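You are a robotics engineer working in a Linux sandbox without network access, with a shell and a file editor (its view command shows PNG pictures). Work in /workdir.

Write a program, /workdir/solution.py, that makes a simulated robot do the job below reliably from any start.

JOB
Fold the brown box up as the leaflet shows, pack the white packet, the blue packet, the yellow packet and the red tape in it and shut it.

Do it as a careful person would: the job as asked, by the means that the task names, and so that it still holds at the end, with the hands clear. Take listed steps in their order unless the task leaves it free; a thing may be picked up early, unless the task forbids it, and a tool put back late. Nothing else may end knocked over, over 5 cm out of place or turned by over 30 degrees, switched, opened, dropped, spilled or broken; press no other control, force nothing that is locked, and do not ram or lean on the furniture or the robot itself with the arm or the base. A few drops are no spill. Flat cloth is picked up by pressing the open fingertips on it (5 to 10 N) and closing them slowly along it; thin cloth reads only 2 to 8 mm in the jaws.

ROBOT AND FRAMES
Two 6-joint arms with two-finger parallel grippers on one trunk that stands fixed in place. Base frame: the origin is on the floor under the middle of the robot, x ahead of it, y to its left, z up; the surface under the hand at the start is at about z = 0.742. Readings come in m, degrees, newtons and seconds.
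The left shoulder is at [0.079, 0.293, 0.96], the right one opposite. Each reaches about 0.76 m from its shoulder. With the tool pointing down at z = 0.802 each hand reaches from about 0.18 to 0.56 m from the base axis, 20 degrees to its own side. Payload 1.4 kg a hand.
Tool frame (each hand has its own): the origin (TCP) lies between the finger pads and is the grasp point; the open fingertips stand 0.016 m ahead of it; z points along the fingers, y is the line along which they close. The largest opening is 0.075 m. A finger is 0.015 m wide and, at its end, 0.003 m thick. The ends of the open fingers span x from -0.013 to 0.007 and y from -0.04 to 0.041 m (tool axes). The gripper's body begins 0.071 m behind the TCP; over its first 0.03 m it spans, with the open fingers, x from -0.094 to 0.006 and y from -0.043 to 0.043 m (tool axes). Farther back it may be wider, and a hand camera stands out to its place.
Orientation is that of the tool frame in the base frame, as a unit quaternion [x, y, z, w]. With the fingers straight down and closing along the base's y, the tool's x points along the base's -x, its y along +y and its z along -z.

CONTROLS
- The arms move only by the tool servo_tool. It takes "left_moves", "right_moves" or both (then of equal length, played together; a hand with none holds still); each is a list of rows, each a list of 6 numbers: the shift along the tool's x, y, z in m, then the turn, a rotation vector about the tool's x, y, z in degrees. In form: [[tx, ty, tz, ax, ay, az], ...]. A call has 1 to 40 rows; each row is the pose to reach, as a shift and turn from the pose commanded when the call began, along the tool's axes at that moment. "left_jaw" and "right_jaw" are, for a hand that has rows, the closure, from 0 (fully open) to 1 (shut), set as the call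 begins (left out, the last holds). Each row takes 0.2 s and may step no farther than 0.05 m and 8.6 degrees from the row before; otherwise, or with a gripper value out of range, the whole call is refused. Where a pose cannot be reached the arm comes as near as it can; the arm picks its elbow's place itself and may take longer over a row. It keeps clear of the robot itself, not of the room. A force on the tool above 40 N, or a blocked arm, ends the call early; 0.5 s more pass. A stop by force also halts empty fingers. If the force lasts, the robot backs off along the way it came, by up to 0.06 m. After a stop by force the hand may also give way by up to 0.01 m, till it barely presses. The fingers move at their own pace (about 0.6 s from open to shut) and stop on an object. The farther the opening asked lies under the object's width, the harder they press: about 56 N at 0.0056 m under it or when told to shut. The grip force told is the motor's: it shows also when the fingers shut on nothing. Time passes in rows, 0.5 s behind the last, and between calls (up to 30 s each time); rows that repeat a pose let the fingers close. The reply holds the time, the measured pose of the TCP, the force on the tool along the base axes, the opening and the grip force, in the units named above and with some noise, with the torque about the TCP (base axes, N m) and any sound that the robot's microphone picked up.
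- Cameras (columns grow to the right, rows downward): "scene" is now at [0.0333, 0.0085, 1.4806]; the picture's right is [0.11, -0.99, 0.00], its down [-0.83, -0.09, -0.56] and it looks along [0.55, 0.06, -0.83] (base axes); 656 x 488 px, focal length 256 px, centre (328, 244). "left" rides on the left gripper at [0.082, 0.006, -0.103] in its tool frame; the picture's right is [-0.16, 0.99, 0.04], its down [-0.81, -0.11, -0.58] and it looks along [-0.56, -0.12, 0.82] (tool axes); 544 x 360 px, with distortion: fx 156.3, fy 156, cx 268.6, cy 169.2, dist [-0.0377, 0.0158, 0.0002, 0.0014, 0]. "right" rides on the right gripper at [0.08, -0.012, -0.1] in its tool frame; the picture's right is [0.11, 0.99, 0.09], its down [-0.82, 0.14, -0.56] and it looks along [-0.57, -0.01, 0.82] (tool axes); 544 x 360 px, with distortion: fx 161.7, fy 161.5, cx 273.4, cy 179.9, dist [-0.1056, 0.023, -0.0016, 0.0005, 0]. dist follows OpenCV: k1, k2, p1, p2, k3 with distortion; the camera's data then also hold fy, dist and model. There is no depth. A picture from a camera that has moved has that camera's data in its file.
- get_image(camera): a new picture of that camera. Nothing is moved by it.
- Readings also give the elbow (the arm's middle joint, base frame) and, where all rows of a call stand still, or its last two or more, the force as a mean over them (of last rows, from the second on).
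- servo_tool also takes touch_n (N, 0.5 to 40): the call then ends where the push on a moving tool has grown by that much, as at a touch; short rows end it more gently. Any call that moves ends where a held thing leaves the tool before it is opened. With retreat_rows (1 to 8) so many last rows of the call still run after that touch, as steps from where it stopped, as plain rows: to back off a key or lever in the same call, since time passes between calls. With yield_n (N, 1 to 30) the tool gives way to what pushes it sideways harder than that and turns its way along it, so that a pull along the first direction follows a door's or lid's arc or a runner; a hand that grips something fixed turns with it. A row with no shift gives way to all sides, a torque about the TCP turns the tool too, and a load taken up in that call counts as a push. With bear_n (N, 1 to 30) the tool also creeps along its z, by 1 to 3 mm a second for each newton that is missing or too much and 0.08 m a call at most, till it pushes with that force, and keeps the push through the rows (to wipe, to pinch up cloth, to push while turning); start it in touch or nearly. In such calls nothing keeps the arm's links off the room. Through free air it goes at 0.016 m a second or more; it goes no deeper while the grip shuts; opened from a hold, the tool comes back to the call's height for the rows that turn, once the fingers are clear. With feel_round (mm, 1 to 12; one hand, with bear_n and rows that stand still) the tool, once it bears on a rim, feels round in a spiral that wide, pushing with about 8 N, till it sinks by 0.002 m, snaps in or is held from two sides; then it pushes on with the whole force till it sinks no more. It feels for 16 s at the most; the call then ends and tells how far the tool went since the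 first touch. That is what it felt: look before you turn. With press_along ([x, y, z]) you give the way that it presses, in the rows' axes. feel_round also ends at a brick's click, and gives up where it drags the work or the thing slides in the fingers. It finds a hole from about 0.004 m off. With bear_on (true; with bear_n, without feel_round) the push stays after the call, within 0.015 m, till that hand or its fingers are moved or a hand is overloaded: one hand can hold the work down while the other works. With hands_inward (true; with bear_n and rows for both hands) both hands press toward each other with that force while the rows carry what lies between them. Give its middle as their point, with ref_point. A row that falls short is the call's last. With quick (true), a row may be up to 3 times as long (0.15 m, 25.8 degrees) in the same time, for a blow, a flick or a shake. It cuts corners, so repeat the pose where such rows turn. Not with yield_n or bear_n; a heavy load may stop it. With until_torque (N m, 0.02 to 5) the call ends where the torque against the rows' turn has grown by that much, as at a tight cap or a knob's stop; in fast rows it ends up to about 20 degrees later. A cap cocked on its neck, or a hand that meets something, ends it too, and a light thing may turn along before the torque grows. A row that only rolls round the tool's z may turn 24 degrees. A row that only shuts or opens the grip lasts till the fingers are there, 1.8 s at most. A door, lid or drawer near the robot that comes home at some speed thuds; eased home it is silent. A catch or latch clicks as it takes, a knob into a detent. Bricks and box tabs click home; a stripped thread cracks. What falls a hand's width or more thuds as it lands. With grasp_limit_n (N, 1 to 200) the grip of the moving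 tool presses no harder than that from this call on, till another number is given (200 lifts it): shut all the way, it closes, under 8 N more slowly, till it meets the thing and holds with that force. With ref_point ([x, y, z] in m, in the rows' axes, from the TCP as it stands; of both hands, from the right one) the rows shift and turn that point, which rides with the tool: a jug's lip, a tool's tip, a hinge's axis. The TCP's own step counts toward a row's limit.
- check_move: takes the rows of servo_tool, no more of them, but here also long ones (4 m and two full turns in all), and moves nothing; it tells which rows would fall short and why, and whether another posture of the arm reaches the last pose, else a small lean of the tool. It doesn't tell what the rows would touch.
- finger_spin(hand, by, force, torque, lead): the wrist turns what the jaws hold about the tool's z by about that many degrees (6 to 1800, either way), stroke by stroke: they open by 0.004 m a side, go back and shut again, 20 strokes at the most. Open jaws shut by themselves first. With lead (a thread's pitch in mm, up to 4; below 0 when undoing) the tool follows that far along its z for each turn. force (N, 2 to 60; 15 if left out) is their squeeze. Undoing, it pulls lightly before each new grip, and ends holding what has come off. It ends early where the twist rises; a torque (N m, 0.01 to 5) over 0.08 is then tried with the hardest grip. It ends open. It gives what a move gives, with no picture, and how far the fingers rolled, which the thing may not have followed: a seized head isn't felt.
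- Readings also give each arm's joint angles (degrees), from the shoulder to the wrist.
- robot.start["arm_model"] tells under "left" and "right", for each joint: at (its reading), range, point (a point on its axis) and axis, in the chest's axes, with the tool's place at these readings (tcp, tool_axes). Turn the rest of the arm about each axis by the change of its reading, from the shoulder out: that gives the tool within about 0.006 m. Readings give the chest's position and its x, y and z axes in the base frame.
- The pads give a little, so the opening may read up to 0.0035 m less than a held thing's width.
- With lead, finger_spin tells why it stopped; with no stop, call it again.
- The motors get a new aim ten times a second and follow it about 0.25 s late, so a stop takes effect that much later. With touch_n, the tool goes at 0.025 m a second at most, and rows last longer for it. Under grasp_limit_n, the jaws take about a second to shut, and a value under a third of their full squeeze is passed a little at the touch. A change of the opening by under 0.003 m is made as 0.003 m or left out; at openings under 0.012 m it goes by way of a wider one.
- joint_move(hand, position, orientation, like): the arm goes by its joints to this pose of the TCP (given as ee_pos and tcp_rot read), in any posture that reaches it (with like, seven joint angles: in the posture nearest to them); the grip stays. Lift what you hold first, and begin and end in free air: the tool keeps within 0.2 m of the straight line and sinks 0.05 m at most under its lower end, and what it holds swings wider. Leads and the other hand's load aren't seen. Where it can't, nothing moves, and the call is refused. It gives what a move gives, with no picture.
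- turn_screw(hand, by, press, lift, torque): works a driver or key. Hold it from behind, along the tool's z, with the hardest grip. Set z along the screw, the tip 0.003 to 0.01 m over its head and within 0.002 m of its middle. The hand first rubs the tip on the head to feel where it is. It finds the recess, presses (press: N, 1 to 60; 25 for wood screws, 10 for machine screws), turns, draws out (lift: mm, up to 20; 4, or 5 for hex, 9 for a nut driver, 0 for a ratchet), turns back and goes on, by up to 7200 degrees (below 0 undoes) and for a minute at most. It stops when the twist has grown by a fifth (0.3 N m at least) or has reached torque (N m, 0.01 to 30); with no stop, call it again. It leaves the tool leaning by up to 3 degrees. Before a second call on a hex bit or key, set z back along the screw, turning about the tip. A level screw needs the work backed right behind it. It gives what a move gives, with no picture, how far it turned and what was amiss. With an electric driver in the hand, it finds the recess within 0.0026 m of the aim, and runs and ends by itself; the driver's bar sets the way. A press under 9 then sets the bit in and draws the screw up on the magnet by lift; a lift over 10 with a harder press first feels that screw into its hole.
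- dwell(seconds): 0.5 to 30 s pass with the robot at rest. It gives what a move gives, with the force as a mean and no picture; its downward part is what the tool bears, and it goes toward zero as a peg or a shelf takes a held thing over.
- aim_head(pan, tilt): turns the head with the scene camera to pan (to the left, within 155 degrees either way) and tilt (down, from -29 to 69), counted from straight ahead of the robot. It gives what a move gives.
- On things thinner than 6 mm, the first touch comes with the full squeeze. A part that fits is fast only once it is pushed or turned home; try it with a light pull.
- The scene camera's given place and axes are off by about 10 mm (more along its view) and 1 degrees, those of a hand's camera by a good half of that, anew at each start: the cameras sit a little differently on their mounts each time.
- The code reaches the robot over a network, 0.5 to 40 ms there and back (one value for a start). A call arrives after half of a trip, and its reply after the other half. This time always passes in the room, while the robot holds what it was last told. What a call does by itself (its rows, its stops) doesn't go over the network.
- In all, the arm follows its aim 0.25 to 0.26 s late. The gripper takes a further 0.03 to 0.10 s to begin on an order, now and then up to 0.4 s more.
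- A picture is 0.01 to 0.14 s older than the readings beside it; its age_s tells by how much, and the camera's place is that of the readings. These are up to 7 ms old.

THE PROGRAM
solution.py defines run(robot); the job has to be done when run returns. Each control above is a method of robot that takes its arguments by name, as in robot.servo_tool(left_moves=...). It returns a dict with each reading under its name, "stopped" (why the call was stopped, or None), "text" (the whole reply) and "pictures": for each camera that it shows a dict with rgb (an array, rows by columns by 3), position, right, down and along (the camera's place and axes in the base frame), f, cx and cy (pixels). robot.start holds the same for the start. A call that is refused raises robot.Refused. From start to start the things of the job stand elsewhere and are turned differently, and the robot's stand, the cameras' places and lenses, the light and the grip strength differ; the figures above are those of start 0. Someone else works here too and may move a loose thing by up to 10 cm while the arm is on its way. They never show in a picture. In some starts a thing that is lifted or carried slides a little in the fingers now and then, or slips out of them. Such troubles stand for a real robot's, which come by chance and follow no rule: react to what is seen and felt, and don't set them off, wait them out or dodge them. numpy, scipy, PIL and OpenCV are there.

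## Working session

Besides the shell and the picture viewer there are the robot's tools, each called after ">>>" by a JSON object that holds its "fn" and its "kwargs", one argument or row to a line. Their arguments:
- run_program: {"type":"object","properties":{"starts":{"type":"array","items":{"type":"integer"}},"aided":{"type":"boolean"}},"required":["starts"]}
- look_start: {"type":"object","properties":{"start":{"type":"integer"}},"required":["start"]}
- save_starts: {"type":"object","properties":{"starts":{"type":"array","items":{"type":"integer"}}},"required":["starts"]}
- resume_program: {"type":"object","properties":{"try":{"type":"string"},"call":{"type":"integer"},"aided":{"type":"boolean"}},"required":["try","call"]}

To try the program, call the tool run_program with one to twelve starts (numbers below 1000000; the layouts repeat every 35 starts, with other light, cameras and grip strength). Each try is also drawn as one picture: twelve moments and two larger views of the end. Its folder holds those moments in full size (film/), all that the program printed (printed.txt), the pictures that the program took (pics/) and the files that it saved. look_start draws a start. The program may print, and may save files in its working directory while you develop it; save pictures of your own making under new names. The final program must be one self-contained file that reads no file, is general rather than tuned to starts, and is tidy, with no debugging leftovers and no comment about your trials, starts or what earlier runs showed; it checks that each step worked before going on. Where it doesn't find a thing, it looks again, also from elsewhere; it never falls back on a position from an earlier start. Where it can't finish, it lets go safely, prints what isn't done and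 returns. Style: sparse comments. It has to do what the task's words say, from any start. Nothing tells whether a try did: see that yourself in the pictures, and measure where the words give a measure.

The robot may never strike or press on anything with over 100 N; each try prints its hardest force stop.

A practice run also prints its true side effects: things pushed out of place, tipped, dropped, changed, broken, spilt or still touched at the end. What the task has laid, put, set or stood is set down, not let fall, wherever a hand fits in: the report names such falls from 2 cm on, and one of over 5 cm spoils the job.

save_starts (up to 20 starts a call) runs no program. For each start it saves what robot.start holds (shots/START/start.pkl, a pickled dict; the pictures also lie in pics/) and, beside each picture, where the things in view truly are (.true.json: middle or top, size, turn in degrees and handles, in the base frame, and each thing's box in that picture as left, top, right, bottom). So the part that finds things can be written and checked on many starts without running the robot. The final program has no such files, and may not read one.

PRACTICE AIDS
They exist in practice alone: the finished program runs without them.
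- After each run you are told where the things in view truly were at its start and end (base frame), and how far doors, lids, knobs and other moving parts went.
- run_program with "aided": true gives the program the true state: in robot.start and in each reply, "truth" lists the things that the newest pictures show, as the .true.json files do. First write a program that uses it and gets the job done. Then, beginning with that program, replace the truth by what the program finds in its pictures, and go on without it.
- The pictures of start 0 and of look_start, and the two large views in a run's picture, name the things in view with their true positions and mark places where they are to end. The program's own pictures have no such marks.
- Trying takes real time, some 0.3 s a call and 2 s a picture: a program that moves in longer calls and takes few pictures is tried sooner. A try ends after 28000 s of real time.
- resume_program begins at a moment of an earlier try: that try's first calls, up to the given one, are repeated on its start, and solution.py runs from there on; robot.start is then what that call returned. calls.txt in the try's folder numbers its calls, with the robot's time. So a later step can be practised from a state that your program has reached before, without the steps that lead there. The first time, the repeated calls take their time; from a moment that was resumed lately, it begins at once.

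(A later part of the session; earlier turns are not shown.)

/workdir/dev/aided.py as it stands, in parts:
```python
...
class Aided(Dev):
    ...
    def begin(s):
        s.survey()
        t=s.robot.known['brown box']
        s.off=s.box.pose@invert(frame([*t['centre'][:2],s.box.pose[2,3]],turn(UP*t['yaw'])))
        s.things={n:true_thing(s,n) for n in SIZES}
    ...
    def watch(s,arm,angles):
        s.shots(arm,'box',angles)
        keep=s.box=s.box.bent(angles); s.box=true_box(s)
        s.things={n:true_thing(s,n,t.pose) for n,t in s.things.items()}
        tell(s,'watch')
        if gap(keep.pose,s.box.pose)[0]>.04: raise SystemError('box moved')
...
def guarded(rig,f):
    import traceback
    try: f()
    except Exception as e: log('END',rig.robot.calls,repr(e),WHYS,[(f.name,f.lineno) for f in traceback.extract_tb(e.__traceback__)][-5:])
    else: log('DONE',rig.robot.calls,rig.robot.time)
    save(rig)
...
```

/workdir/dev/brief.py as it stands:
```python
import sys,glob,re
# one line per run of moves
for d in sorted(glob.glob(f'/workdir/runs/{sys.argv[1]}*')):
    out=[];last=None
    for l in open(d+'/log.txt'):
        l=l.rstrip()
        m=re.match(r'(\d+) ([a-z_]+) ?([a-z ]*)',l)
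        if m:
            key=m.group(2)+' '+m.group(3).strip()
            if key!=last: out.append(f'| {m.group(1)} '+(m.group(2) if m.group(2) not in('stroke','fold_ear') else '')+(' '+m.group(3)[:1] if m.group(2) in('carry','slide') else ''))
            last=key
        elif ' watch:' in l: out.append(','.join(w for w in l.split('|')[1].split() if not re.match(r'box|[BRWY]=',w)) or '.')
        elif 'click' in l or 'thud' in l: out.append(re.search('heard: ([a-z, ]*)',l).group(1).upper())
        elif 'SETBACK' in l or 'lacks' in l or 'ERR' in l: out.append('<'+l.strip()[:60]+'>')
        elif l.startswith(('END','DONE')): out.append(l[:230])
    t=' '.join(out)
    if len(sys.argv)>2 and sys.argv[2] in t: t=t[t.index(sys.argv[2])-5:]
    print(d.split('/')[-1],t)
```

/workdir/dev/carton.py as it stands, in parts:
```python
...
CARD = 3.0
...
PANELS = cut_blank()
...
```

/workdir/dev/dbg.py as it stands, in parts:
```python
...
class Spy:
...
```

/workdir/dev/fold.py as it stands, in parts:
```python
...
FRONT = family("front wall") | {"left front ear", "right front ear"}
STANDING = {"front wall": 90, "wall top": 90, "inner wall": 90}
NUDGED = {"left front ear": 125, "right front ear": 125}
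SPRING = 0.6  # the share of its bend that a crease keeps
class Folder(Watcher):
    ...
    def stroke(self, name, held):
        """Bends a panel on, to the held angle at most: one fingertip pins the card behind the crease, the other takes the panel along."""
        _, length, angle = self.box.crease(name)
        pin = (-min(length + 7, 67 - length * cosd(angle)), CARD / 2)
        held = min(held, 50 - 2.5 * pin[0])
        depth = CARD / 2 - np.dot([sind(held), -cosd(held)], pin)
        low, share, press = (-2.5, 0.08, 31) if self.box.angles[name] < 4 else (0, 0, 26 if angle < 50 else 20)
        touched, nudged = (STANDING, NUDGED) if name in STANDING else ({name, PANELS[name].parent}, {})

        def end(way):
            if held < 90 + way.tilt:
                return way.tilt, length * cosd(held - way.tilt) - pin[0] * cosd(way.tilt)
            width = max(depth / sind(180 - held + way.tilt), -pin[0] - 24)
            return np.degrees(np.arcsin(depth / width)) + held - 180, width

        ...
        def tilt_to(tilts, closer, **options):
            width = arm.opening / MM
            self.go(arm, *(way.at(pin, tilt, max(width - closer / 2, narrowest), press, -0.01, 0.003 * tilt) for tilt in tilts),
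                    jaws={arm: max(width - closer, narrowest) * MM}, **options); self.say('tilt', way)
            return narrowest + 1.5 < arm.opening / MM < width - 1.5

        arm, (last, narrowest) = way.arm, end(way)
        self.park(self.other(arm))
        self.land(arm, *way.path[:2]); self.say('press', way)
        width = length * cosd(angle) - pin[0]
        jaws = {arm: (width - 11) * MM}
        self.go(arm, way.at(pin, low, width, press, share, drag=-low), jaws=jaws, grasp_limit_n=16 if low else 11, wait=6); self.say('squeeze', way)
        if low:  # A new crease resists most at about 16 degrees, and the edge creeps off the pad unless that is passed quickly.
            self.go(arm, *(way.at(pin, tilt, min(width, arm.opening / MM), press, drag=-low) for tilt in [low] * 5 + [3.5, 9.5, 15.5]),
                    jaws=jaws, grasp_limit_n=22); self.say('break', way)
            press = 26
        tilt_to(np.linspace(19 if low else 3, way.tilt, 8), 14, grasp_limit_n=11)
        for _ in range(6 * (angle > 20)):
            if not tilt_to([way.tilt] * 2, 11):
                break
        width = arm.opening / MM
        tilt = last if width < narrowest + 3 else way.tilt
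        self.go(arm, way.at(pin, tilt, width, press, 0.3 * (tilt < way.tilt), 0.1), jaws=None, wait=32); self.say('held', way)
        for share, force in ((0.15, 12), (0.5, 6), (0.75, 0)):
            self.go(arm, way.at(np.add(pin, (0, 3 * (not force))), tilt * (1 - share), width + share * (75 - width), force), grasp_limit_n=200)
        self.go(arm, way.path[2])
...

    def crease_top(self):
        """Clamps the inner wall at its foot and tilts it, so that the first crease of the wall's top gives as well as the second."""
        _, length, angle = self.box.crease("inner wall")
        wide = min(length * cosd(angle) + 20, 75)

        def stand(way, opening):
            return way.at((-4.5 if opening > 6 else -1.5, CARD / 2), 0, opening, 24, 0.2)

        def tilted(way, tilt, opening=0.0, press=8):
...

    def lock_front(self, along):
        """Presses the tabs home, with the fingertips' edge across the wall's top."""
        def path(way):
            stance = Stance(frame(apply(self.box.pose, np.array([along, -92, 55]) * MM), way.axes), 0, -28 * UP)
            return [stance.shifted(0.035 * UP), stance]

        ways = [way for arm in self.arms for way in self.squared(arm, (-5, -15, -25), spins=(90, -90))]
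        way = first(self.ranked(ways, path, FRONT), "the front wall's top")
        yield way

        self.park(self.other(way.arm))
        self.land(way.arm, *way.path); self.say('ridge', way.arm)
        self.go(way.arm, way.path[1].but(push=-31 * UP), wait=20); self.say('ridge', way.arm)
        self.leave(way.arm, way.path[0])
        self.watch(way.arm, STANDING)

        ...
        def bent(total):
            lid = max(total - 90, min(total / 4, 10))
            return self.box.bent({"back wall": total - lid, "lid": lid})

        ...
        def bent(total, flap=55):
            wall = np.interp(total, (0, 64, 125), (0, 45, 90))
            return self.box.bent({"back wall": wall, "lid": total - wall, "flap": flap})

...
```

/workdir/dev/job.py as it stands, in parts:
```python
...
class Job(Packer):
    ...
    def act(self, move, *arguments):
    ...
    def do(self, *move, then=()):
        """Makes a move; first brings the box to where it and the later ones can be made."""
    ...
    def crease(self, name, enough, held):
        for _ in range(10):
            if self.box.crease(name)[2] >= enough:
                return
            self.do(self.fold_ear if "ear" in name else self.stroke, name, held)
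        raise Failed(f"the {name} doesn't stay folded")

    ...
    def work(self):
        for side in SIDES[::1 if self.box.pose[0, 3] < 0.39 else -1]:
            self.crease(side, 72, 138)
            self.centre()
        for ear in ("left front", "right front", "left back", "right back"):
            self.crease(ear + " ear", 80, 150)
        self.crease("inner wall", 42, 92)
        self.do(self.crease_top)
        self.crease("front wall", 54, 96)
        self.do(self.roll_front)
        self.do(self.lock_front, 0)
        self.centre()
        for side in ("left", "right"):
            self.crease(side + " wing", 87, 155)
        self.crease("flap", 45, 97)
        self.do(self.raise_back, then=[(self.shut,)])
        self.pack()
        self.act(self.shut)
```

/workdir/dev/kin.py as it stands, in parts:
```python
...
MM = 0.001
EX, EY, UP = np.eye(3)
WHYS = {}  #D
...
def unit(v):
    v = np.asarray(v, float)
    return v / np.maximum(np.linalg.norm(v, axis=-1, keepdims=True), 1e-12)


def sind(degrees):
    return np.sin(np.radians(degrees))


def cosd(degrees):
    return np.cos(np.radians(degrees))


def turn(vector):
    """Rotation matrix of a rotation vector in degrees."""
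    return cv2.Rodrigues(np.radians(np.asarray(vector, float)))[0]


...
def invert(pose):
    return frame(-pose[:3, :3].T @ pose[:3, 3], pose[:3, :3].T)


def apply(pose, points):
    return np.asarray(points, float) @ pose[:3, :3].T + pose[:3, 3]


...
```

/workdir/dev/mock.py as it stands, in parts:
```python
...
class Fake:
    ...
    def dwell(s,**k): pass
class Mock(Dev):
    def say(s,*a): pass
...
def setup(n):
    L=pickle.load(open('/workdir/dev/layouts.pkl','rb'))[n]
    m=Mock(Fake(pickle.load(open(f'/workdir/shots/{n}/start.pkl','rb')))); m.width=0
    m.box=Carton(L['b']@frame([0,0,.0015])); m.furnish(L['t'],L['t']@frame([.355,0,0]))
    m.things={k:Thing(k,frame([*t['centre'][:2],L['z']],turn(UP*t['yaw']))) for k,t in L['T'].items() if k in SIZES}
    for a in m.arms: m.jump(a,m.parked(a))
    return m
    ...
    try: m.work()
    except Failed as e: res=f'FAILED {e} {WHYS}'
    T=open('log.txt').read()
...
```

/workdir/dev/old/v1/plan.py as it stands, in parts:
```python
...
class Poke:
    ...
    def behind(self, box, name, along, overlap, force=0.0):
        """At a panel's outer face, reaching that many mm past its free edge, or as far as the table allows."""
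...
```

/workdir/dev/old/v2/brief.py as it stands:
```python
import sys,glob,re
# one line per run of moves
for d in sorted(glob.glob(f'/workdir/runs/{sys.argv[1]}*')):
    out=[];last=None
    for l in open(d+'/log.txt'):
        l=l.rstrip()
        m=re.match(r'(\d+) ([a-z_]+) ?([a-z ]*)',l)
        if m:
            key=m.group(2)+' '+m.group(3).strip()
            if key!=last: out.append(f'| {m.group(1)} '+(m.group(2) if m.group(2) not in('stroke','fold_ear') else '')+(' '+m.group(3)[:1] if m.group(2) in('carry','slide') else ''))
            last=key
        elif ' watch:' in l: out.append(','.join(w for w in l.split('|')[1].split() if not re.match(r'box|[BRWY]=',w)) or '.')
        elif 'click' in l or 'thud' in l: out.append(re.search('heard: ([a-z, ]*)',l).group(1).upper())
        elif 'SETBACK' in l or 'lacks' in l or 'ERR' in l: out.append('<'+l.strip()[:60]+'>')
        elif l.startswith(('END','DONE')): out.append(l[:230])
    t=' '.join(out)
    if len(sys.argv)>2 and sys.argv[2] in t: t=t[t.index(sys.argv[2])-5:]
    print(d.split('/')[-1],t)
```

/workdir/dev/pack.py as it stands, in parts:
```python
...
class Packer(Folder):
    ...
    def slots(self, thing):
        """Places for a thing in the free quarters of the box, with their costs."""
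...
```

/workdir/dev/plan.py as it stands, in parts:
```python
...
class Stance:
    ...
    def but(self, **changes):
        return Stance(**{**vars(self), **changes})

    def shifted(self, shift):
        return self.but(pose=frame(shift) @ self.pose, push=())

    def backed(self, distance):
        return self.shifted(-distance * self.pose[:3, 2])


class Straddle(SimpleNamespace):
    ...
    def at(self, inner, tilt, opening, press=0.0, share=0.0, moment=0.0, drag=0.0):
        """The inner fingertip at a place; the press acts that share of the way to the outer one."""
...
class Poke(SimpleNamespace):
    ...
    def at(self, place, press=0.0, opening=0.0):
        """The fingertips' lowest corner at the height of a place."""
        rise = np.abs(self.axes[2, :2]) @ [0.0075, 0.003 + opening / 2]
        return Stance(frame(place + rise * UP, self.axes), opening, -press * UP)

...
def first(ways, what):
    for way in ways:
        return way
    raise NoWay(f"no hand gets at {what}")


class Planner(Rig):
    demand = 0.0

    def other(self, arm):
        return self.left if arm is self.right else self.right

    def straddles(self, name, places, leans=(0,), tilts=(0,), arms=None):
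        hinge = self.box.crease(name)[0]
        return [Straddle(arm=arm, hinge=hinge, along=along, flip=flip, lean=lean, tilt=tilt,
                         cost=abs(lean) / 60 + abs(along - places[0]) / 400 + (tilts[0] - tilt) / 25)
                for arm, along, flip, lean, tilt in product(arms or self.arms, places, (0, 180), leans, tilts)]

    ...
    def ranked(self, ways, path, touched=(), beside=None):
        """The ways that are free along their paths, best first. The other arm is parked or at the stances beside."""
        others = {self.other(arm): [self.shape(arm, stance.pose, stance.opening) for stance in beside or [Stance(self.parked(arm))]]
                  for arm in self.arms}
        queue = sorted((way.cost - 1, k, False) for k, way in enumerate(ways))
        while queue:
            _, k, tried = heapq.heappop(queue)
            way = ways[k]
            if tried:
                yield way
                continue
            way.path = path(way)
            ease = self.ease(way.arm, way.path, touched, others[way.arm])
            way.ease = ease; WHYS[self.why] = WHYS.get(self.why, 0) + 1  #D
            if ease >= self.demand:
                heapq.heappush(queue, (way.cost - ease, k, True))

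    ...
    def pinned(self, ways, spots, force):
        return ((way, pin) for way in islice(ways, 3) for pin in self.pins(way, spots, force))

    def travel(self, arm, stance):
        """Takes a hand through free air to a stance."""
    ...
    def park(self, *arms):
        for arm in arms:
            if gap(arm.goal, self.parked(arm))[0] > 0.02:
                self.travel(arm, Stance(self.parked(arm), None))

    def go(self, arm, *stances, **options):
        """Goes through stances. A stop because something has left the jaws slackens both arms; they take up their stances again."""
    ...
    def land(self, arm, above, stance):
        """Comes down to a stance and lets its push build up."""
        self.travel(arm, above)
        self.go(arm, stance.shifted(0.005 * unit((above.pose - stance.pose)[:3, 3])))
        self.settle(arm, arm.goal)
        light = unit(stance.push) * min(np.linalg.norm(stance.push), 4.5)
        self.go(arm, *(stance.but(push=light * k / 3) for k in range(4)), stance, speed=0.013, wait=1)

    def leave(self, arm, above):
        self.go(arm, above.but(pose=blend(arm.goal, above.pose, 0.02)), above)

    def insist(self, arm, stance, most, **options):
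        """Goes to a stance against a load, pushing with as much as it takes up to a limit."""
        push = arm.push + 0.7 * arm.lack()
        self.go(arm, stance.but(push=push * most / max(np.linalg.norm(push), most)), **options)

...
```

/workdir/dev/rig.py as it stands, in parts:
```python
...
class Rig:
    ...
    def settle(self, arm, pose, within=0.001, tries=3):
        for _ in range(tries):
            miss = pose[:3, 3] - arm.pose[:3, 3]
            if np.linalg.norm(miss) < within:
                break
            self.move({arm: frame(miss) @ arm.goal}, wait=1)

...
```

```bash
cd /workdir; for s in 21 39 106; do echo == $s; sed -n '/^PAR/,$p' runs/086_start$s/log.txt | grep -v "no way" | cut -c1-120; done; python3 dev/brief.py 086 | cut -c1-200
```

```text
== 21
PAR (25, 20, 30)
93 crease_top 25 20 30 l(0,0,0,20)1.0
  101 squeeze -24,3,10,3: l 4,-141,3 e4,-3,2 F0,-1,31 o34.8 | box387,-61/173 in=61 top=31
  102 tilt -22,4,7,7: l 4,-140,6 e4,-4,3 F-0,-1,31 o29.4 | in=44 top=64
  103 tilt -19,5,5,10: l 3,-141,8 e3,-7,3 F1,-2,30 o25.0 | in=41 top=76
  104 tilt -19,6,4,13: l 3,-140,9 e3,-9,5 F1,-1,30 o24.2 | top=83
  105 tilt -19,7,2,15: l 3,-139,11 e3,-9,5 F1,-1,30 o23.4 | top=82
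  106 held -19,7,2,15: l 3,-139,11 e3,-9,5 F1,-1,30 o23.4 |
  111 watch: | box387,-63/173 in=37 top=47
111 stroke front wall 96 r(-22,0,0,30)1.0
  travel lacks -0.7 2 right
  121 break -0,-1,53,15: r 26,-123,7 e4,-8,-3 F1,-5,26 o55.4 | box378,-107/175 in=12 top=4
  123 held -2,0,39,24: r 27,-115,12 e5,-9,-1 F1,-3,24 o46.8 |
  128 watch: | box379,-113/175 in=13 top=5
END 128 SystemError('box moved') {} [('guarded', 1682), ('f', 1729), ('act', 1491), ('stroke', 1078), ('watch', 1672)]
== 39
PAR (200, 20, 30)
158 crease_top 200 20 30 r(0,0,0,20)1.0
  169 squeeze -20,2,5,2: r 2,-140,2 e2,-2,1 F1,-2,28 o25.2 | box386,-179/167 in=79 top=13
  170 tilt -21,2,4,5: r 1,-139,4 e1,-7,1 F1,-2,27 o24.8 | in=77 top=21
  171 tilt -20,2,4,7: r 1,-140,5 e1,-8,1 F1,-1,26 o24.4 | top=26
  172 tilt -20,3,3,9: r 1,-139,6 e1,-8,1 F1,-3,27 o23.7 | in=79 top=30
  173 tilt -20,3,2,11: r 1,-139,7 e1,-8,1 F2,-2,26 o23.1 | in=82 top=31
  174 held -20,3,2,11: r 1,-139,7 e1,-8,1 F2,-2,26 o23.1 |
  179 watch: | box386,-184/167 in=48 top=15
179 crease_top 200 20 30 r(0,0,0,20)1.0
  188 squeeze -22,2,4,3: r -0,-139,2 e-0,-2,1 F0,-1,27 o26.5 | box386,-186/167 in=66 top=27
  189 tilt -23,2,3,5: r -1,-138,4 e-1,-7,1 F0,-3,27 o26.0 | in=65 top=36
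  190 tilt -22,3,3,8: r -1,-138,5 e-1,-7,1 F1,-2,25 o25.6 | top=40
  191 tilt -22,3,2,10: r -1,-138,6 e-1,-8,1 F0,-2,26 o25.0 | in=67 top=43
  192 tilt -22,3,1,12: r -1,-137,7 e-1,-8,2 F-0,-2,25 o24.4 | in=71 top=44
  193 held -22,3,1,12: r -1,-137,7 e-1,-8,2 F-0,-2,25 o24.4 | top=43
  198 watch: | box385,-190/167 in=48 top=20
END 198 NoWay('no hand gets at the front wall') {'reach': 460, 'touched1': 81, 'virtual': 47} [('guarded', 1682), ('f', 
== 106
PAR (200, 26, 24)
91 crease_top 200 26 24 l(-26,0,0,26)1.0
  99 squeeze -17,2,5,2: l 26,-141,2 e0,-2,1 F1,-2,28 o22.1 | box445,-46/166 in=74 top=18
  100 tilt -17,3,3,5: l 26,-141,4 e0,-6,1 F2,-2,28 o20.4 | in=64 top=43
  101 tilt -17,3,2,8: l 26,-140,6 e0,-6,2 F1,-1,29 o19.9 | in=61 top=51
  102 tilt -17,3,1,10: l 27,-140,7 e1,-7,2 F0,-0,28 o19.3 | top=55
  103 tilt -17,4,-0,13: l 27,-139,9 e1,-7,3 F-1,0,28 o18.5 | in=64 top=58
  104 held -17,4,-0,13: l 27,-139,9 e1,-7,3 F-1,0,28 o18.5 | in=74 top=51
  109 watch: | box444,-49/166 in=46 top=32
109 crease_top 200 26 24 l(-26,0,0,26)1.0
  120 squeeze -18,3,2,3: l 25,-140,3 e-1,-0,1 F1,-0,28 o20.4 | box444,-51/166 in=54 top=48
  121 tilt -18,3,1,5: l 25,-139,4 e-1,-5,1 F-0,-2,30 o19.6 | in=52 top=63
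  122 tilt -18,3,0,8: l 25,-139,5 e-1,-5,2 F1,-1,28 o19.0 | top=67
  123 tilt -18,4,-1,10: l 25,-138,7 e-1,-6,2 F-0,-0,29 o18.5 | top=70
  124 tilt -18,4,-2,12: l 25,-138,8 e-1,-6,3 F-0,-0,28 o17.9 | in=56
  125 held -18,4,-2,12: l 25,-138,8 e-1,-6,3 F-0,-0,28 o17.9 |
  130 watch: | box443,-52/166 in=47 top=40
130 stroke front wall 96 l(-50,0,0,30)1.0
  136 break -10,3,50,19: l 53,-117,11 e3,2,0 F-1,-0,30 o61.6 | box444,-51/166 fw=18 top=82
  138 held -7,4,40,31: l 50,-113,17 e0,-3,2 F1,-1,26 o54.0 | box444,-55/166 Rs=1 fw=31 top=85
  143 watch: | box442,-59/167 fw=9 top=49
143 stroke front wall 96 l(0,0,-12,30)1.0
  152 held -11,5,39,34: l 2,-110,20 e2,-2,2 F2,-1,26 o57.7 | box442,-58/167 Rs=0 fw=44 top=74
  157 watch: | fw=21 top=49
END 157 NoWay('no hand gets at the front wall') {'reach': 459, 'touched4': 73, 'touched1': 41, 'things3': 7, 'things4': 
086_start106 | 36  in=9,top=2 in=18,top=4 in=26,top=4 in=46,top=4 | 91 crease_top in=46,top=32 in=47,top=40 | 130  fw=9,top=49 fw=21,top=49 END 157 NoWay('no hand gets at the front wall') {'reach': 45
086_start130 | 37  in=8,top=4 in=14,top=6 in=24,top=7 in=42,top=8 | 94 crease_top in=42,top=23 in=42,top=36 END 132 NoWay('no hand gets at the front wall') {'reach': 439, 'touched3': 74, 'things3': 9,
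086_start21 | 37  in=7,top=6 in=14,top=8 in=23,top=9 in=37,top=14 | 93 crease_top in=37,top=47 | 111  <travel lacks -0.7 2 right> in=13,top=5 END 128 SystemError('box moved') {} [('guarded', 1682), ('
086_start3 | 38  in=11,top=0 in=18,top=1 in=25,top=0 in=34,top=1 in=48,top=0 | 105 crease_top in=48,top=31 in=48,top=33 END 141 NoWay('no hand gets at the front wall') {'reach': 512, 'touched3': 73, '
086_start39 | 38  . . top=1 in=12,top=1 in=17,top=1 in=25,top=2 in=31,top=1 in=48,top=2 | 158 crease_top in=48,top=15 in=48,top=20 END 198 NoWay('no hand gets at the front wall') {'reach': 460, 'touch
086_start42 | 36  in=8,top=3 in=15,top=5 in=21,top=4 in=40,top=8 | 90 crease_top in=40,top=28 in=40,top=37 END 130 NoWay('no hand gets at the front wall') {'reach': 498, 'touched3': 72, 'virtual': 18}
086_start88 | 37  in=12,top=0 in=22,top=0 in=33,top=1 in=50,top=1 | 89 crease_top in=50,top=32 in=50,top=40 | 126  fw=17,top=46 <travel lacks -1.1 2 right> fw=17,in=45,top=46 <SETBACK the right hand w
086_start94 | 36  in=8,top=6 in=15,top=8 in=22,top=24 | 79 crease_top in=22,top=50 in=22,top=58 END 120 NoWay('no hand gets at the front wall') {'reach': 485, 'touched3': 78, 'virtual': 25} [('guarded
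```

```bash
cd /workdir; for s in 3 21 42 39 88 94 130 106; do echo -n "== $s: "; sed '/^PAR/,$d' runs/086_start$s/log.txt | grep -E "held|watch" | sed -E 's/.*(held|watch).*\|/\1/; s/box[^ ]*//' | tr -d '\n' | sed 's/held/ |H/g; s/watch/ R/g; s/  */ /g'; echo; done; sed -n '/^PAR/,$p' runs/086_start94/log.txt | cut -c1-110; grep -E "break|stroke" runs/085_start4/log.txt | cut -c1-120 | head -30
```

```text
== 3:  |H B=542,135,751/23 R=661,154,750/43 W=376,218,751/-180 Y=396,140,750/-135 in=28 top=13 R in=11 top=0 |H in=38 top=11 R in=18 top=1 |H in=48 top=8 R in=25 top=0 |H in=62 top=4 R in=34 top=1 |H in=84 top=10 R in=48 top=0
== 21:  |H B=594,135,759/65 R=324,180,758/21 W=472,172,759/78 Y=400,222,758/-19 in=21 top=21 R in=7 top=6 |H in=32 top=23 R in=14 top=8 |H in=45 top=20 R in=23 top=9 |H in=67 top=29 R in=37 top=14
== 42:  |H B=310,245,753/-163 R=320,164,752/24 W=591,182,753/20 Y=420,249,752/176 in=23 top=16 R in=8 top=3 |H in=34 top=16 R in=15 top=5 |H in=48 top=14 R in=21 top=4 |H in=71 top=19 R in=40 top=8
== 39:  |H B=313,122,759/141 R=593,143,758/104 W=421,98,760/-165 Y=442,166,759/-8 top=1 R |H top=0 R |H in=1 top=2 R top=1 |H in=29 top=10 R in=12 top=1 |H in=38 top=11 R in=17 top=1 |H in=49 top=8 R in=25 top=2 |H in=58 top=3 R in=31 top=1 |H in=85 top=11 R in=48 top=2
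== 88:  |H B=535,242,753/-81 R=392,252,752/152 W=606,258,754/-155 Y=387,157,753/-120 in=29 top=13 R in=12 top=0 |H in=44 top=10 R in=22 top=0 |H in=60 top=13 R in=33 top=1 |H in=87 top=12 R in=50 top=1
== 94:  |H B=275,188,755/6 R=628,150,754/-126 W=440,168,756/125 Y=469,250,755/62 in=22 top=19 R in=8 top=6 |H in=33 top=20 R in=15 top=8 |H in=42 top=46 R in=22 top=24
== 130:  |H B=587,148,744/-125 R=337,162,743/-164 W=518,197,744/-28 Y=407,198,743/-170 in=22 top=17 R in=8 top=4 |H in=32 top=18 R in=14 top=6 |H in=46 top=14 R in=24 top=7 |H in=75 top=20 R in=42 top=8
== 106:  |H B=549,216,741/174 R=444,200,740/42 W=323,156,741/63 Y=647,230,740/-1 in=25 top=16 R in=9 top=2 |H in=37 top=15 R in=18 top=4 |H in=50 top=12 R in=26 top=4 |H in=82 top=13 R in=46 top=4
PAR (32, 26, 30)
79 crease_top 32 26 30 r(-26,0,0,26)1.0
  88 squeeze -19,4,4,4: r 27,-140,4 e1,-1,2 F1,-0,28 o22.5 | box419,-127/179 in=31 top=60
  89 tilt -19,3,2,6: r 28,-139,4 e2,-6,2 F1,-1,27 o21.6 | in=27 top=72
  90 tilt -19,3,2,8: r 27,-139,6 e1,-6,2 F2,-1,27 o21.0 | top=78
  91 tilt -19,3,1,10: r 27,-139,7 e1,-7,2 F0,-1,26 o20.4 | top=84
  92 tilt -18,4,-1,13: r 27,-138,8 e1,-7,2 F1,-2,27 o19.5 | in=29 top=88
  93 held -18,4,-1,13: r 27,-138,8 e1,-7,2 F1,-2,27 o19.5 |
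  98 watch: | box420,-131/179 in=22 top=50
98 crease_top 32 26 30 r(-26,0,0,26)1.0
  110 squeeze -26,4,2,4: r 27,-136,4 e1,1,2 F1,-1,28 o27.5 | top=90
  111 tilt -27,3,0,6: r 28,-134,4 e2,-3,1 F0,-1,29 o26.9 | top=100
  112 tilt -26,3,-2,9: r 28,-134,6 e2,-3,1 F0,-2,27 o25.2 | top=106
  113 tilt -25,3,-2,12: r 28,-134,8 e2,-5,2 F1,1,27 o25.2 | in=28 top=97
  114 tilt -25,4,-4,15: r 28,-133,9 e2,-4,2 F1,-1,28 o24.1 | top=100
  115 held -25,4,-4,15: r 28,-133,9 e2,-4,2 F1,-1,28 o24.1 | top=99
  120 watch: | box421,-133/178 in=22 top=58
END 120 NoWay('no hand gets at the front wall') {'reach': 485, 'touched3': 78, 'virtual': 25} [('guarded', 168
40 stroke right side 138 r(50,0,0,30)1.0
  48 break -14,2,46,19: r 108,-48,11 e1,2,1 F4,0,35 o62.5 | box392,-142/168 B=313,122,759/141 R=593,143,758/104 Rs=23 W=
56 stroke right side 138 r(0,0,0,30)1.0
73 stroke right side 138 r(0,0,0,30)1.0
88 stroke right side 138 r(0,0,0,30)1.0
108 stroke right side 138 r(0,0,0,30)1.0
127 stroke right side 138 r(0,0,0,30)1.0
144 stroke right side 138 r(0,0,0,30)1.0
163 stroke left side 138 r(22,180,0,30)1.0
  169 break -18,-2,46,15: r -106,24,7 e2,2,-4 F-5,-1,30 o66.0 | box407,-147/166 Ls=23
179 stroke left side 138 r(0,180,0,30)1.0
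193 stroke left side 138 r(0,180,0,30)1.0
211 stroke left side 138 r(0,180,0,30)1.0
229 stroke left side 138 r(0,180,0,30)1.0
246 stroke left side 138 r(0,180,0,30)1.0
333 stroke inner wall 92 l(50,0,-22,26)1.0
  342 break -8,0,54,17: l -46,-170,9 e4,-1,-4 F2,-5,32 o64.3 | box392,-141/168 in=11 top=10
350 stroke inner wall 92 l(22,0,-22,30)1.0
367 stroke inner wall 92 r(0,0,-12,26)1.0
384 stroke inner wall 92 r(-36,0,0,30)0.8
398 stroke inner wall 92 r(-36,0,0,26)1.0
415 stroke inner wall 92 l(0,0,-22,30)1.0
END 455 NoWay('no hand gets at the front wall') {'reach': 119121, 'touched1': 14629, 'things0': 8753, 'virtual': 23665, 
```

```bash
cd /workdir; sed -n '/^40 stroke/,/^108 /p' runs/085_start4/log.txt | cut -c1-130;  sed -n '/^333 stroke/,/^398 /p' runs/085_start4/log.txt | cut -c1-130; sed -n '/^278 stroke/,/^315 /p' runs/085_start21/log.txt | cut -c1-130|head -9;  sed -n '/^38 stroke/,/in=12/p' runs/086_start39/log.txt | cut -c1-130
```

```text
40 stroke right side 138 r(50,0,0,30)1.0
  48 break -14,2,46,19: r 108,-48,11 e1,2,1 F4,0,35 o62.5 | box392,-142/168 B=313,122,759/141 R=593,143,758/104 Rs=23 W=421,98,760
  50 held -12,4,31,29: r 101,-48,16 e4,2,2 F1,-0,28 o49.4 | box393,-142/168 Rs=5
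  56 watch: | box393,-143/168
56 stroke right side 138 r(0,0,0,30)1.0
  65 held -11,4,29,28: r 100,3,16 e5,3,2 F1,1,27 o47.0 | box394,-143/168 Rs=12
  73 watch: | box395,-143/168
73 stroke right side 138 r(0,0,0,30)1.0
  82 held -3,4,37,30: r 108,2,17 e12,2,3 F2,1,26 o48.1 | box398,-143/167 Rs=44
  88 watch: | box399,-144/167 Rs=21
88 stroke right side 138 r(0,0,0,30)1.0
  99 held -4,4,33,29: r 106,2,17 e15,2,4 F-1,-0,26 o45.0 | box403,-145/167 Rs=55
  108 watch: | box405,-147/167 Rs=28
108 stroke right side 138 r(0,0,0,30)1.0
333 stroke inner wall 92 l(50,0,-22,26)1.0
  342 break -8,0,54,17: l -46,-170,9 e4,-1,-4 F2,-5,32 o64.3 | box392,-141/168 in=11 top=10
  344 held 2,5,49,31: l -48,-173,18 e2,-12,2 F0,-3,26 o53.4 | in=21 top=12
  350 watch: | box391,-151/167 LBe=91 in=6 top=1
350 stroke inner wall 92 l(22,0,-22,30)1.0
  357 held -1,6,42,32: l -20,-169,19 e2,-10,2 F1,-3,26 o50.6 | LFe=94 Ls=71 in=28 top=13
  367 watch: | box388,-162/167 LFe=87 top=1
367 stroke inner wall 92 r(0,0,-12,26)1.0
  375 held -4,3,45,28: r 2,-168,15 e2,-7,-0 F-1,-3,22 o54.6 | box389,-162/167 in=31 top=13
  384 watch: | box388,-164/167 top=2
384 stroke inner wall 92 r(-36,0,0,30)0.8
  392 held -6,2,44,32: r 35,-167,17 e-1,-6,1 F0,-3,21 o58.0 | LFe=82 Ls=72 RFe=92 Rs=71 in=38 top=15
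  398 watch: | box388,-167/167 LFe=80 RFe=90 in=19 top=3
398 stroke inner wall 92 r(-36,0,0,26)1.0
278 stroke inner wall 92 l(-36,0,0,26)1.0
  286 break -6,2,59,21: l 41,-174,12 e5,-4,1 F2,-3,33 o67.1 | box410,-82/179 in=12 top=11
  288 held -4,6,43,31: l 38,-167,19 e2,-5,6 F6,-4,28 o52.8 | box413,-85/-180 LFe=92 Ls=78 RFe=87 in=0 top=3
  294 watch: | LFe=90
294 stroke inner wall 92 l(-22,0,-12,30)1.0
  301 break 1,2,57,19: l 28,-176,11 e6,-7,-1 F-3,-1,32 o58.5 | in=10 top=14
  303 held -1,7,46,37: l 25,-170,22 e3,-9,5 F-0,0,28 o56.2 | in=22 top=20
  311 watch: | in=8 top=6
311 stroke inner wall 92 l(-22,0,-12,30)1.0
38 stroke inner wall 92 r(36,0,-12,30)1.0
  49 held -11,3,31,27: r -35,-157,15 e1,1,-0 F1,-1,24 o48.7 | box393,-142/168 B=313,122,759/141 R=593,143,758/104 W=421,98,760/-16
  54 watch: | box393,-143/168
54 stroke inner wall 92 r(36,0,-12,30)1.0
  64 held -6,4,35,29: r -38,-162,17 e-2,-4,2 F-0,-2,24 o48.3 | top=0
  69 watch: | box392,-144/168
69 stroke inner wall 92 r(36,0,-12,30)1.0
  79 held -11,3,31,27: r -35,-158,15 e1,0,0 F-1,-0,25 o48.7 | in=1 top=2
  84 watch: | box392,-145/168 top=1
84 stroke inner wall 92 r(36,0,-12,30)1.0
  95 held 2,5,47,33: r -37,-172,19 e-1,-12,2 F-1,-4,21 o53.3 | in=29 top=10
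  100 watch: | box389,-156/167 in=12 top=1
```

```bash
cd /workdir/dev
python3 - <<'EOF'
import re
s=open('fold.py').read()
a=s.index('    def crease_top(self):'); b=s.index('    def lock_front')
new='''    def behind(self, way, wall, mark, opening, force=0.0):
        """The outer pad against the front wall or the panels on it, its tip level with a mark that far (mm) from the floor."""
        bends = np.cumsum([wall, self.box.angles["wall top"], self.box.angles["inner wall"]])
        ends = np.cumsum([0] + [PANELS[name].length for name in STANDING])
        chain = np.vstack([[0, 0], np.cumsum(np.diff(ends)[:, None] * np.c_[cosd(bends), sind(bends)], 0)])
        profile = np.vstack([[np.interp(mark, ends, line) for line in chain.T], chain[ends > mark]])
        across, back = turn(way.tilt * UP)[:2, :2].T
        tip = across * (np.max(profile @ across) + CARD / 2) + back * (profile[0] @ back)
        tip += back * max(0, 3 - tip[1]) / back[1]
        push = way.hinge[:3, :3] @ turn(135 * EX) @ unit(np.r_[0, profile[np.argmax(profile @ across)]]) * force
        return way.at(tip - across * opening, way.tilt, opening).but(push=push, box=self.box.bent({"front wall": wall}))

    def raise_front(self):
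        """Lifts the inner wall's edge, so that the front wall's crease gives, while the other hand holds the floor down."""
        def path(way):
            start = self.behind(way, wall, 92, 30).shifted(0.008 * way.hinge[:3, 1])
            end = self.behind(way, 42, 92, 50).shifted(0.012 * way.hinge[:3, 1])
            return [start.backed(0.04), start, *(self.behind(way, bend, 92, 50, 4) for bend in np.linspace(wall, 76, 8)), end, end.backed(0.04)]

        wall = self.box.angles["front wall"]
        ways = self.straddles("front wall", (0, -25, 25, -50), (0, -12, 12, -24), (-36, -42))
        way, pin = first(self.pinned(self.ranked(ways, path, STANDING), list(product((0, 35), (10, -20, 35))), 18), "the inner wall")
        yield way, pin

        arm = way.arm
        self.park(pin.arm)
        self.travel(arm, way.path[0])
        self.land(pin.arm, pin.path[0], pin.path[-1])
        self.go(arm, way.path[1])
        self.settle(arm, arm.goal); self.say('under', way)
        self.go(arm, way.path[2].but(push=-3 * way.hinge[:3, 1]), speed=0.02, wait=1); self.say('under', way)
        for stance in way.path[2:-2]:  #D
            self.go(arm, stance, speed=0.05); self.say('lift', way)  #D
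        self.robot.dwell(seconds=7); self.say('held', way)
        self.go(arm, *way.path[-2:])
        self.leave(pin.arm, pin.path[0])
        self.park(pin.arm)
        self.watch(arm, {"front wall": 42})

    def crease_top(self):
        """Clamps the wall's top flat with the inner wall and tilts both, so that the stiffer of its two creases gives first."""
        def clamp(way, share, press=0.0):
            angle, tilt = wall + share * (4 - wall), (wall - 90) * (1 - share) + share * way.tilt
            bend = 90 + tilt - angle
            box = self.box.bent({"front wall": angle, "wall top": 0.8 * bend, "inner wall": 0.2 * bend, **NUDGED})
            tip = turn(angle * UP)[:2, :2] @ [np.interp(bend, (40, 100), (42, 49)), CARD / 2]
            stance = way.at(tip, tilt, CARD + np.interp(bend, (0, 40, 100), (0, 5, 1)), press * min(1, 3 * share), 0.2, 0.02 * press * min(1, 3 * share))
            return stance.but(opening=0, box=box)

        def loose(way, box, angle):
            crease = apply(invert(way.hinge) @ box.frames["wall top"], PANELS["wall top"].hinge[:3, 3])[1:] / MM
            return way.at(crease + turn(angle * UP)[:2, :2] @ [-9 if box is self.box else 8, 18], angle - 90, 30).but(box=box)

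        def path(way):
            start, end = loose(way, self.box, wall + fold / 2), loose(way, self.box.bent(CREASED), 90)
            return [start.backed(0.08), start, *(clamp(way, share, 15) for share in (0, 0.4, 0.7, 1)), end, end.backed(0.07)]

        wall, fold = self.box.angles["front wall"], self.box.angles["wall top"] + self.box.angles["inner wall"]
        ways = self.straddles("front wall", (0, -12, 12, -26, 26, -42, 42), (0, -8, 8, -15, 15), (42, 38, 34))
        way = first(self.ranked(ways, path, STANDING), "the inner wall")
        yield way

        arm = way.arm
        self.park(self.other(arm))
        self.travel(arm, way.path[0])
        self.go(arm, way.path[1])
        self.settle(arm, arm.goal); self.say('around', way)
        self.go(arm, way.path[2], grasp_limit_n=200, wait=3); self.say('clamp', way)
        for k in range(4):  #D
            self.go(arm, *(clamp(way, share, 15) for share in np.linspace(0, 1, 21)[1 + 5 * k:6 + 5 * k])); self.say('bend', way)  #D
        self.robot.dwell(seconds=8); self.say('held', way)
        self.go(arm, *(clamp(way, share, 40 * share - 27) for share in np.linspace(0.95, 0.68, 6))); self.say('back', way)
        self.go(arm, clamp(way, 0.68).but(opening=0.012), wait=3)
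        self.go(arm, *way.path[-2:])
        self.watch(arm, CREASED)

    def roll_front(self):
        """One finger stands the front wall up and backs it, the other turns the inner wall down till its tabs are in the slots."""
        def roll(way, bend, spare=0.0):
            box = self.box.bent({"front wall": 90, "wall top": min(0.75 * bend, 85), "inner wall": max(bend / 4, bend - 85)})
            tilt = np.interp(bend, (60, 72, 90, 112, 124), (way.tilt, -34, -22, -8, 0))
            tip = apply(invert(way.hinge) @ box.frames["inner wall"] @ PANELS["inner wall"].hinge, [0, 0.036, -CARD / 2 * MM])[1:] / MM
            tip += 3 * np.array([cosd(tilt), sind(tilt)]) * (bend < 90 + tilt)
            return way.at(tip, tilt, (CARD / 2 - tip[0]) / cosd(tilt) + spare).but(box=box)

        def path(way):
            start = self.behind(way, wall, 38, 75).shifted(0.008 * way.hinge[:3, 1])
            stances = [self.behind(way, bend, 38, 75) for bend in np.linspace(wall, 90, 7)]
            stances += [roll(way, bend) for bend in np.linspace(max(fold + 8, 72), 180, 9)]
            loose = stances[-1].but(opening=0.026)
            return [start.shifted(0.06 * UP), start, *stances, loose, loose.backed(0.06)]

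        wall, fold = self.box.angles["front wall"], self.box.angles["wall top"] + self.box.angles["inner wall"]
        ways = self.straddles("front wall", (0, -25, 25, -45), (0, -12, 12, -24), (-36,), [self.left])
        way, pin = first(self.pinned(self.ranked(ways, path, FRONT), [(0, 40), (0, 60), (0, 125)], 22), "the front wall")
        yield way, pin

        arm = way.arm
        self.park(pin.arm)
        self.travel(arm, way.path[0])
        self.land(pin.arm, pin.path[0], pin.path[-1])
        self.go(arm, way.path[1])
        for stance in way.path[2:-2]:
            self.insist(arm, stance, 10, speed=0.04, grasp_limit_n=200); self.say('roll', way)
        self.go(arm, way.path[-3].but(push=arm.push), jaws={arm: 0.004}, wait=20); self.say('squeeze', way)
        self.go(arm, way.path[-3], way.path[-2], wait=2); self.say('open', way)
        self.go(arm, way.path[-1])
        self.leave(pin.arm, pin.path[0])
        self.watch(pin.arm, STANDING)

'''
s=s[:a]+new+s[b:]
s=s.replace('''NUDGED =''','''CREASED = {"front wall": 18, "wall top": 54, "inner wall": 18}
NUDGED =''',1)
s=s.replace('''(-2.5, 0.08, 31) if self.box.angles[name] < 4 else''','''(-2.5 - min(self.whim, 0.5) * 3, 0.08, 31) if angle < 9 else''')
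s=s.replace('''for tilt in [low] * 5 + [3.5, 9.5, 15.5]),
                    jaws=jaws, grasp_limit_n=22); self.say('break', way)
            press = 26
        tilt_to(np.linspace(19 if low else 3, way.tilt, 8), 14, grasp_limit_n=11)
''','''for tilt in [low] * 5 + [*np.linspace(3.5, way.tilt, 6)]),
                    jaws=jaws, grasp_limit_n=22); self.say('break', way)
            press = 26
        else:
            tilt_to(np.linspace(3, way.tilt, 8), 14, grasp_limit_n=11)
''')
s=s.replace("# A new crease resists most at about 16 degrees, and the edge creeps off the pad unless that is passed quickly.","# A flat panel is lifted by friction alone, and its edge creeps off the pad unless that is done quickly.")
open('fold.py','w').write(s)
s=open('plan.py').read()
s=s.replace('''    demand = 0.0
''','''    demand, whim = 0.0, 0.0
    random = np.random.default_rng(0)
''')
s=s.replace('''        queue = sorted((way.cost - 1, k, False) for k, way in enumerate(ways))
        while queue:
            _, k, tried''','''        queue = sorted((way.cost - 1 + self.whim * self.random.random(), k, False) for k, way in enumerate(ways))
        while queue:
            cost, k, tried''').replace("(way.cost - ease, k, True)","(cost + 1 - ease, k, True)")
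open('plan.py','w').write(s)
s=open('job.py').read()
s=s.replace('''        for _ in range(10):
            if self.box.crease(name)[2] >= enough:
                return
            self.do(self.fold_ear if "ear" in name else self.stroke, name, held)
''','''        for _ in range(12):
            angle = self.box.crease(name)[2]
            if angle >= enough:
                return
            self.do(self.fold_ear if "ear" in name else self.stroke, name, held)
            self.whim = self.whim + 0.4 if self.box.crease(name)[2] < min(angle + 4, enough) else 0
''').replace('''        self.crease("inner wall", 42, 92)
        self.do(self.crease_top)
        self.crease("front wall", 54, 96)
''','''        self.crease("inner wall", 16, 50)
        self.do(self.raise_front)
        self.do(self.crease_top)
''')
open('job.py','w').write(s)
EOF
cat > x5.py <<'EOF'
from aided import *
def run(robot):
    s=Aided(Spy(robot)); s.record=False; s.begin(); s.quiet=('tilt','press','close','start','squeeze','stand','pinched','dragged')
    def f():
        s.crease("inner wall",16,50)
        for m in ((s.raise_front,),(s.crease_top,),(s.roll_front,),(s.lock_front,0)): s.act(*m)
    guarded(s,f)
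EOF
cat > t3.py <<'EOF'
from mock import *
os.makedirs('/tmp/t3',exist_ok=True); os.chdir('/tmp/t3')
for n in map(int,sys.argv[1:]):
    open('log.txt','w'); m=setup(n); m.stop=None
    m.box=m.box.bent({'wall top':4,'inner wall':16}); r='ok'
    try:
        for mv in ((m.raise_front,),(m.crease_top,),(m.roll_front,),(m.lock_front,0)): m.act(*mv)
    except Failed as e: r=f'{e} {WHYS}'; WHYS.clear()
    print(n,open('log.txt').read().replace('\n',' |'),r)
EOF
OMP_NUM_THREADS=1 python3 t3.py 0 1 3 4 5 7 8 9 13 14 18 19 21 24 25 30 31 32 34
```

```text
0 0 raise_front l(0,0,0,-36)1.0 r(15,0,0)1.0 | no hand gets at the inner wall {'reach': 420}
1 0 raise_front l(0,0,0,-36)1.0 r(15,-45,0)1.0 | no hand gets at the inner wall {'reach': 391, 'touched3': 29}
3 0 raise_front l(0,0,0,-36)1.0 r(15,0,0)1.0 | no hand gets at the inner wall {'reach': 420}
4 0 raise_front l(25,0,0,-36)0.3 r(15,-45,0)1.0 | no hand gets at the inner wall {'reach': 416, 'touched3': 4}
5 0 raise_front l(0,0,0,-36)0.8 r(15,-45,0)1.0 | no hand gets at the inner wall {'reach': 393, 'touched3': 27}
7 0 raise_front l(0,0,0,-36)1.0 r(15,-45,0)1.0 | no hand gets at the inner wall {'reach': 420}
8 0 raise_front l(0,0,0,-36)1.0 r(15,-45,0)1.0 | no hand gets at the inner wall {'reach': 419, 'touched3': 1}
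9 0 raise_front l(-25,0,0,-36)1.0 r(15,-45,0)1.0 | no hand gets at the inner wall {'reach': 409, 'touched3': 11}
13 0 raise_front l(-50,0,0,-36)1.0 r(15,-45,0)1.0 | no hand gets at the inner wall {'reach': 401, 'touched3': 19}
14 0 raise_front l(0,0,0,-36)1.0 r(15,0,0)1.0 | no hand gets at the inner wall {'reach': 383, 'virtual': 20, 'touched2': 3, 'touched3': 11, 'touched1': 3}
18 0 raise_front l(-25,0,0,-36)1.0 r(15,-45,0)1.0 | no hand gets at the inner wall {'reach': 412, 'touched3': 8}
19 0 raise_front l(0,0,0,-36)1.0 r(15,0,0)1.0 | no hand gets at the inner wall {'reach': 418, 'touched3': 2}
21 0 raise_front l(-25,0,0,-36)1.0 r(15,-45,0)1.0 | no hand gets at the inner wall {'reach': 374, 'touched3': 46}
24 0 raise_front l(0,0,0,-36)1.0 r(15,-45,0)1.0 | no hand gets at the inner wall {'reach': 418, 'touched3': 2}
25 0 raise_front l(0,0,0,-36)1.0 r(15,0,0)1.0 | no hand gets at the inner wall {'reach': 415, 'touched3': 5}
30 0 raise_front l(0,0,0,-36)1.0 r(15,-45,0)1.0 | no hand gets at the inner wall {'reach': 418, 'touched3': 2}
31 0 raise_front l(0,0,0,-36)1.0 r(15,-45,0)1.0 | no hand gets at the inner wall {'reach': 414, 'touched3': 6}
32 0 raise_front l(0,0,0,-36)1.0 r(15,-45,0)1.0 | no hand gets at the inner wall {'reach': 420}
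34 0 raise_front l(0,0,0,-36)1.0 r(15,-45,0)1.0 | no hand gets at the inner wall {'reach': 413, 'touched3': 7}
```

```bash
cd /workdir/dev; python3 - <<'EOF'
s=open('fold.py').read()
a=s.index('    def crease_top(self):'); b=s.index('    def roll_front')
new='''    def crease_top(self):
        """Clamps the wall's top flat with the inner wall and tilts both, so that the first of its two creases gives first."""
        def clamp(way, share, load=0.0):
            wall, tilt = slope + share * (4 - slope), (slope - 90) * (1 - share) + share * way.tilt
            bend = 90 + tilt - wall
            box = self.box.bent({"front wall": wall, "wall top": 0.8 * bend, "inner wall": 0.2 * bend, **NUDGED})
            tip = turn(wall * UP)[:2, :2] @ [np.interp(bend, (40, 100), (42, 49)), CARD / 2]
            return way.at(tip, tilt, np.interp(bend, (0, 40, 100), (3, 9, 6)), 15 * load, 0.2, 0.3 * load).but(box=box)

        def loose(way, box, angle, height):
            crease = apply(invert(way.hinge) @ box.frames["wall top"], PANELS["wall top"].hinge[:3, 3])[1:] / MM
            return way.at(crease + turn(angle * UP)[:2, :2] @ [height, 18], angle - 90, 30).but(box=box)

        def path(way):
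            start, end = loose(way, self.box, slope, -9), loose(way, self.box.bent(CREASED), 90, 8)
            return [start.backed(0.08), start, *(clamp(way, share, share > 0) for share in (0, 0.4, 0.7, 1)), end, end.backed(0.07)]

        slope = self.box.angles["front wall"] + self.box.crease("inner wall")[2] / 2
        ways = self.straddles("front wall", (0, -12, 12, -26, 26, -42, 42), (0, -10, 10, -20, 20, -28, 28), (42, 38, 34))
        way = first(self.ranked(ways, path, STANDING), "the inner wall")
        yield way

        arm = way.arm
        self.park(self.other(arm))
        self.travel(arm, way.path[0])
        self.go(arm, way.path[1])
        self.settle(arm, arm.goal); self.say('around', way)
        self.go(arm, way.path[2], jaws={arm: 0}, grasp_limit_n=200, wait=3); self.say('clamp', way)
        for k in range(4):  #D
            self.go(arm, *(clamp(way, share, min(1, 3 * share)) for share in np.linspace(0, 1, 21)[1 + 5 * k:6 + 5 * k]), jaws=None); self.say('bend', way)  #D
        self.robot.dwell(seconds=8); self.say('held', way)
        self.go(arm, *(clamp(way, 0.68 + 0.32 * load, load) for load in np.linspace(0.85, 0, 6)), jaws=None); self.say('back', way)
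        self.go(arm, clamp(way, 0.68).but(opening=0.02), wait=3)
        self.go(arm, *way.path[-2:])
        self.watch(arm, CREASED)

'''
open('fold.py','w').write(s[:a]+new+s[b:])
EOF
OMP_NUM_THREADS=1 python3 t3.py 0 1 3 4 5 7 8 9 13 14 18 19 21 24 25 30 31 32 34
```

```text
0 0 raise_front l(0,0,0,-36)1.0 r(15,0,0)1.0 | no hand gets at the inner wall {'reach': 584, 'things5': 4}
1 0 raise_front l(0,0,0,-36)1.0 r(15,-45,0)1.0 |0 crease_top l(-12,0,-10,42)1.0 |0 roll_front l(-25,0,0,-36)1.0 r(15,0,0)1.0 |0 lock_front 0 l(-5,0,90)1.0 | ok
3 0 raise_front l(0,0,0,-36)1.0 r(15,0,0)1.0 |0 crease_top l(-26,0,-28,34)0.8 |0 roll_front l(-25,0,-12,-36)1.0 r(15,0,0)1.0 |0 lock_front 0 r(-5,0,-90)1.0 | ok
4 0 raise_front l(25,0,0,-36)0.3 r(15,-45,0)1.0 |0 crease_top l(-42,0,-20,42)1.0 |0 roll_front l(-45,0,0,-36)1.0 r(15,0,0)1.0 |0 lock_front 0 r(-5,0,-90)1.0 | ok
5 0 raise_front l(0,0,0,-36)0.8 r(15,-45,0)1.0 |0 crease_top l(-26,0,-10,42)1.0 |0 roll_front l(-25,0,0,-36)1.0 r(15,0,0)1.0 |0 lock_front 0 l(-5,0,-90)1.0 | ok
7 0 raise_front l(0,0,0,-36)1.0 r(15,-45,0)1.0 |0 crease_top l(-42,0,-20,34)1.0 |0 roll_front l(-45,0,0,-36)1.0 r(15,0,0)1.0 |0 lock_front 0 r(-5,0,-90)1.0 | ok
8 0 raise_front l(0,0,0,-36)1.0 r(15,-45,0)1.0 |0 crease_top l(-12,0,-28,42)0.9 |0 roll_front l(0,0,-12,-36)1.0 r(15,0,0)1.0 |0 lock_front 0 l(-5,15,90)1.0 | ok
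9 0 raise_front l(-25,0,0,-36)1.0 r(15,-45,0)1.0 |0 crease_top l(0,0,-20,42)1.0 |0 roll_front l(0,0,-12,-36)1.0 r(15,0,0)1.0 |0 lock_front 0 l(-5,0,-90)0.9 | ok
13 0 raise_front l(-50,0,0,-36)1.0 r(15,-45,0)1.0 |0 crease_top l(-42,0,-10,42)1.0 |0 roll_front l(-45,0,0,-36)1.0 r(15,-45,0)1.0 |0 lock_front 0 l(-5,0,-90)1.0 | ok
14 0 raise_front l(0,0,0,-36)1.0 r(15,0,0)1.0 |0 crease_top l(12,0,-20,34)1.0 |0 roll_front l(0,0,0,-36)1.0 r(15,0,0)1.0 |0 lock_front 0 l(-5,0,90)1.0 | ok
18 0 raise_front l(-25,0,0,-36)1.0 r(15,-45,0)1.0 |0 crease_top l(-12,0,-20,42)1.0 |0 roll_front l(0,0,-12,-36)1.0 r(15,0,0)1.0 |0 lock_front 0 l(-5,15,90)1.0 | ok
19 0 raise_front l(0,0,0,-36)1.0 r(15,0,0)1.0 |0 crease_top l(-12,0,-20,34)1.0 |0 roll_front l(0,0,0,-36)1.0 r(15,0,0)1.0 |0 lock_front 0 r(-5,0,-90)1.0 | ok
21 0 raise_front l(-25,0,0,-36)1.0 r(15,-45,0)1.0 |0 crease_top l(0,0,-10,42)1.0 |0 roll_front l(0,0,0,-36)1.0 r(15,0,0)1.0 |0 lock_front 0 l(-5,0,90)1.0 | ok
24 0 raise_front l(0,0,0,-36)1.0 r(15,-45,0)1.0 |0 crease_top l(-12,0,-28,42)0.9 |0 roll_front l(-25,0,0,-36)1.0 r(15,0,0)1.0 |0 lock_front 0 r(-5,0,-90)1.0 | ok
25 0 raise_front l(0,0,0,-36)1.0 r(15,0,0)1.0 |0 crease_top l(-26,0,-20,34)0.9 |0 roll_front l(0,0,0,-36)1.0 r(15,0,0)1.0 |0 lock_front 0 r(-5,0,-90)1.0 | ok
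30 0 raise_front l(0,0,0,-36)1.0 r(15,-45,0)1.0 |0 crease_top l(-12,0,-28,38)1.0 |0 roll_front l(-25,0,0,-36)1.0 r(15,0,0)1.0 |0 lock_front 0 r(-5,0,-90)1.0 | ok
31 0 raise_front l(0,0,0,-36)1.0 r(15,-45,0)1.0 |0 crease_top l(0,0,-20,34)1.0 |0 roll_front l(0,0,0,-36)1.0 r(15,0,0)1.0 |0 lock_front 0 r(-5,0,-90)1.0 | ok
32 0 raise_front l(0,0,0,-36)1.0 r(15,-45,0)1.0 |0 crease_top l(-12,0,-28,34)1.0 |0 roll_front l(-25,0,-12,-36)1.0 r(15,0,0)1.0 |0 lock_front 0 r(-5,0,-90)1.0 | ok
34 0 raise_front l(0,0,0,-36)1.0 r(15,-45,0)1.0 |0 crease_top l(-12,0,-20,38)0.9 |0 roll_front l(0,0,0,-36)1.0 r(15,0,0)1.0 |0 lock_front 0 r(-5,0,-90)1.0 | ok
```

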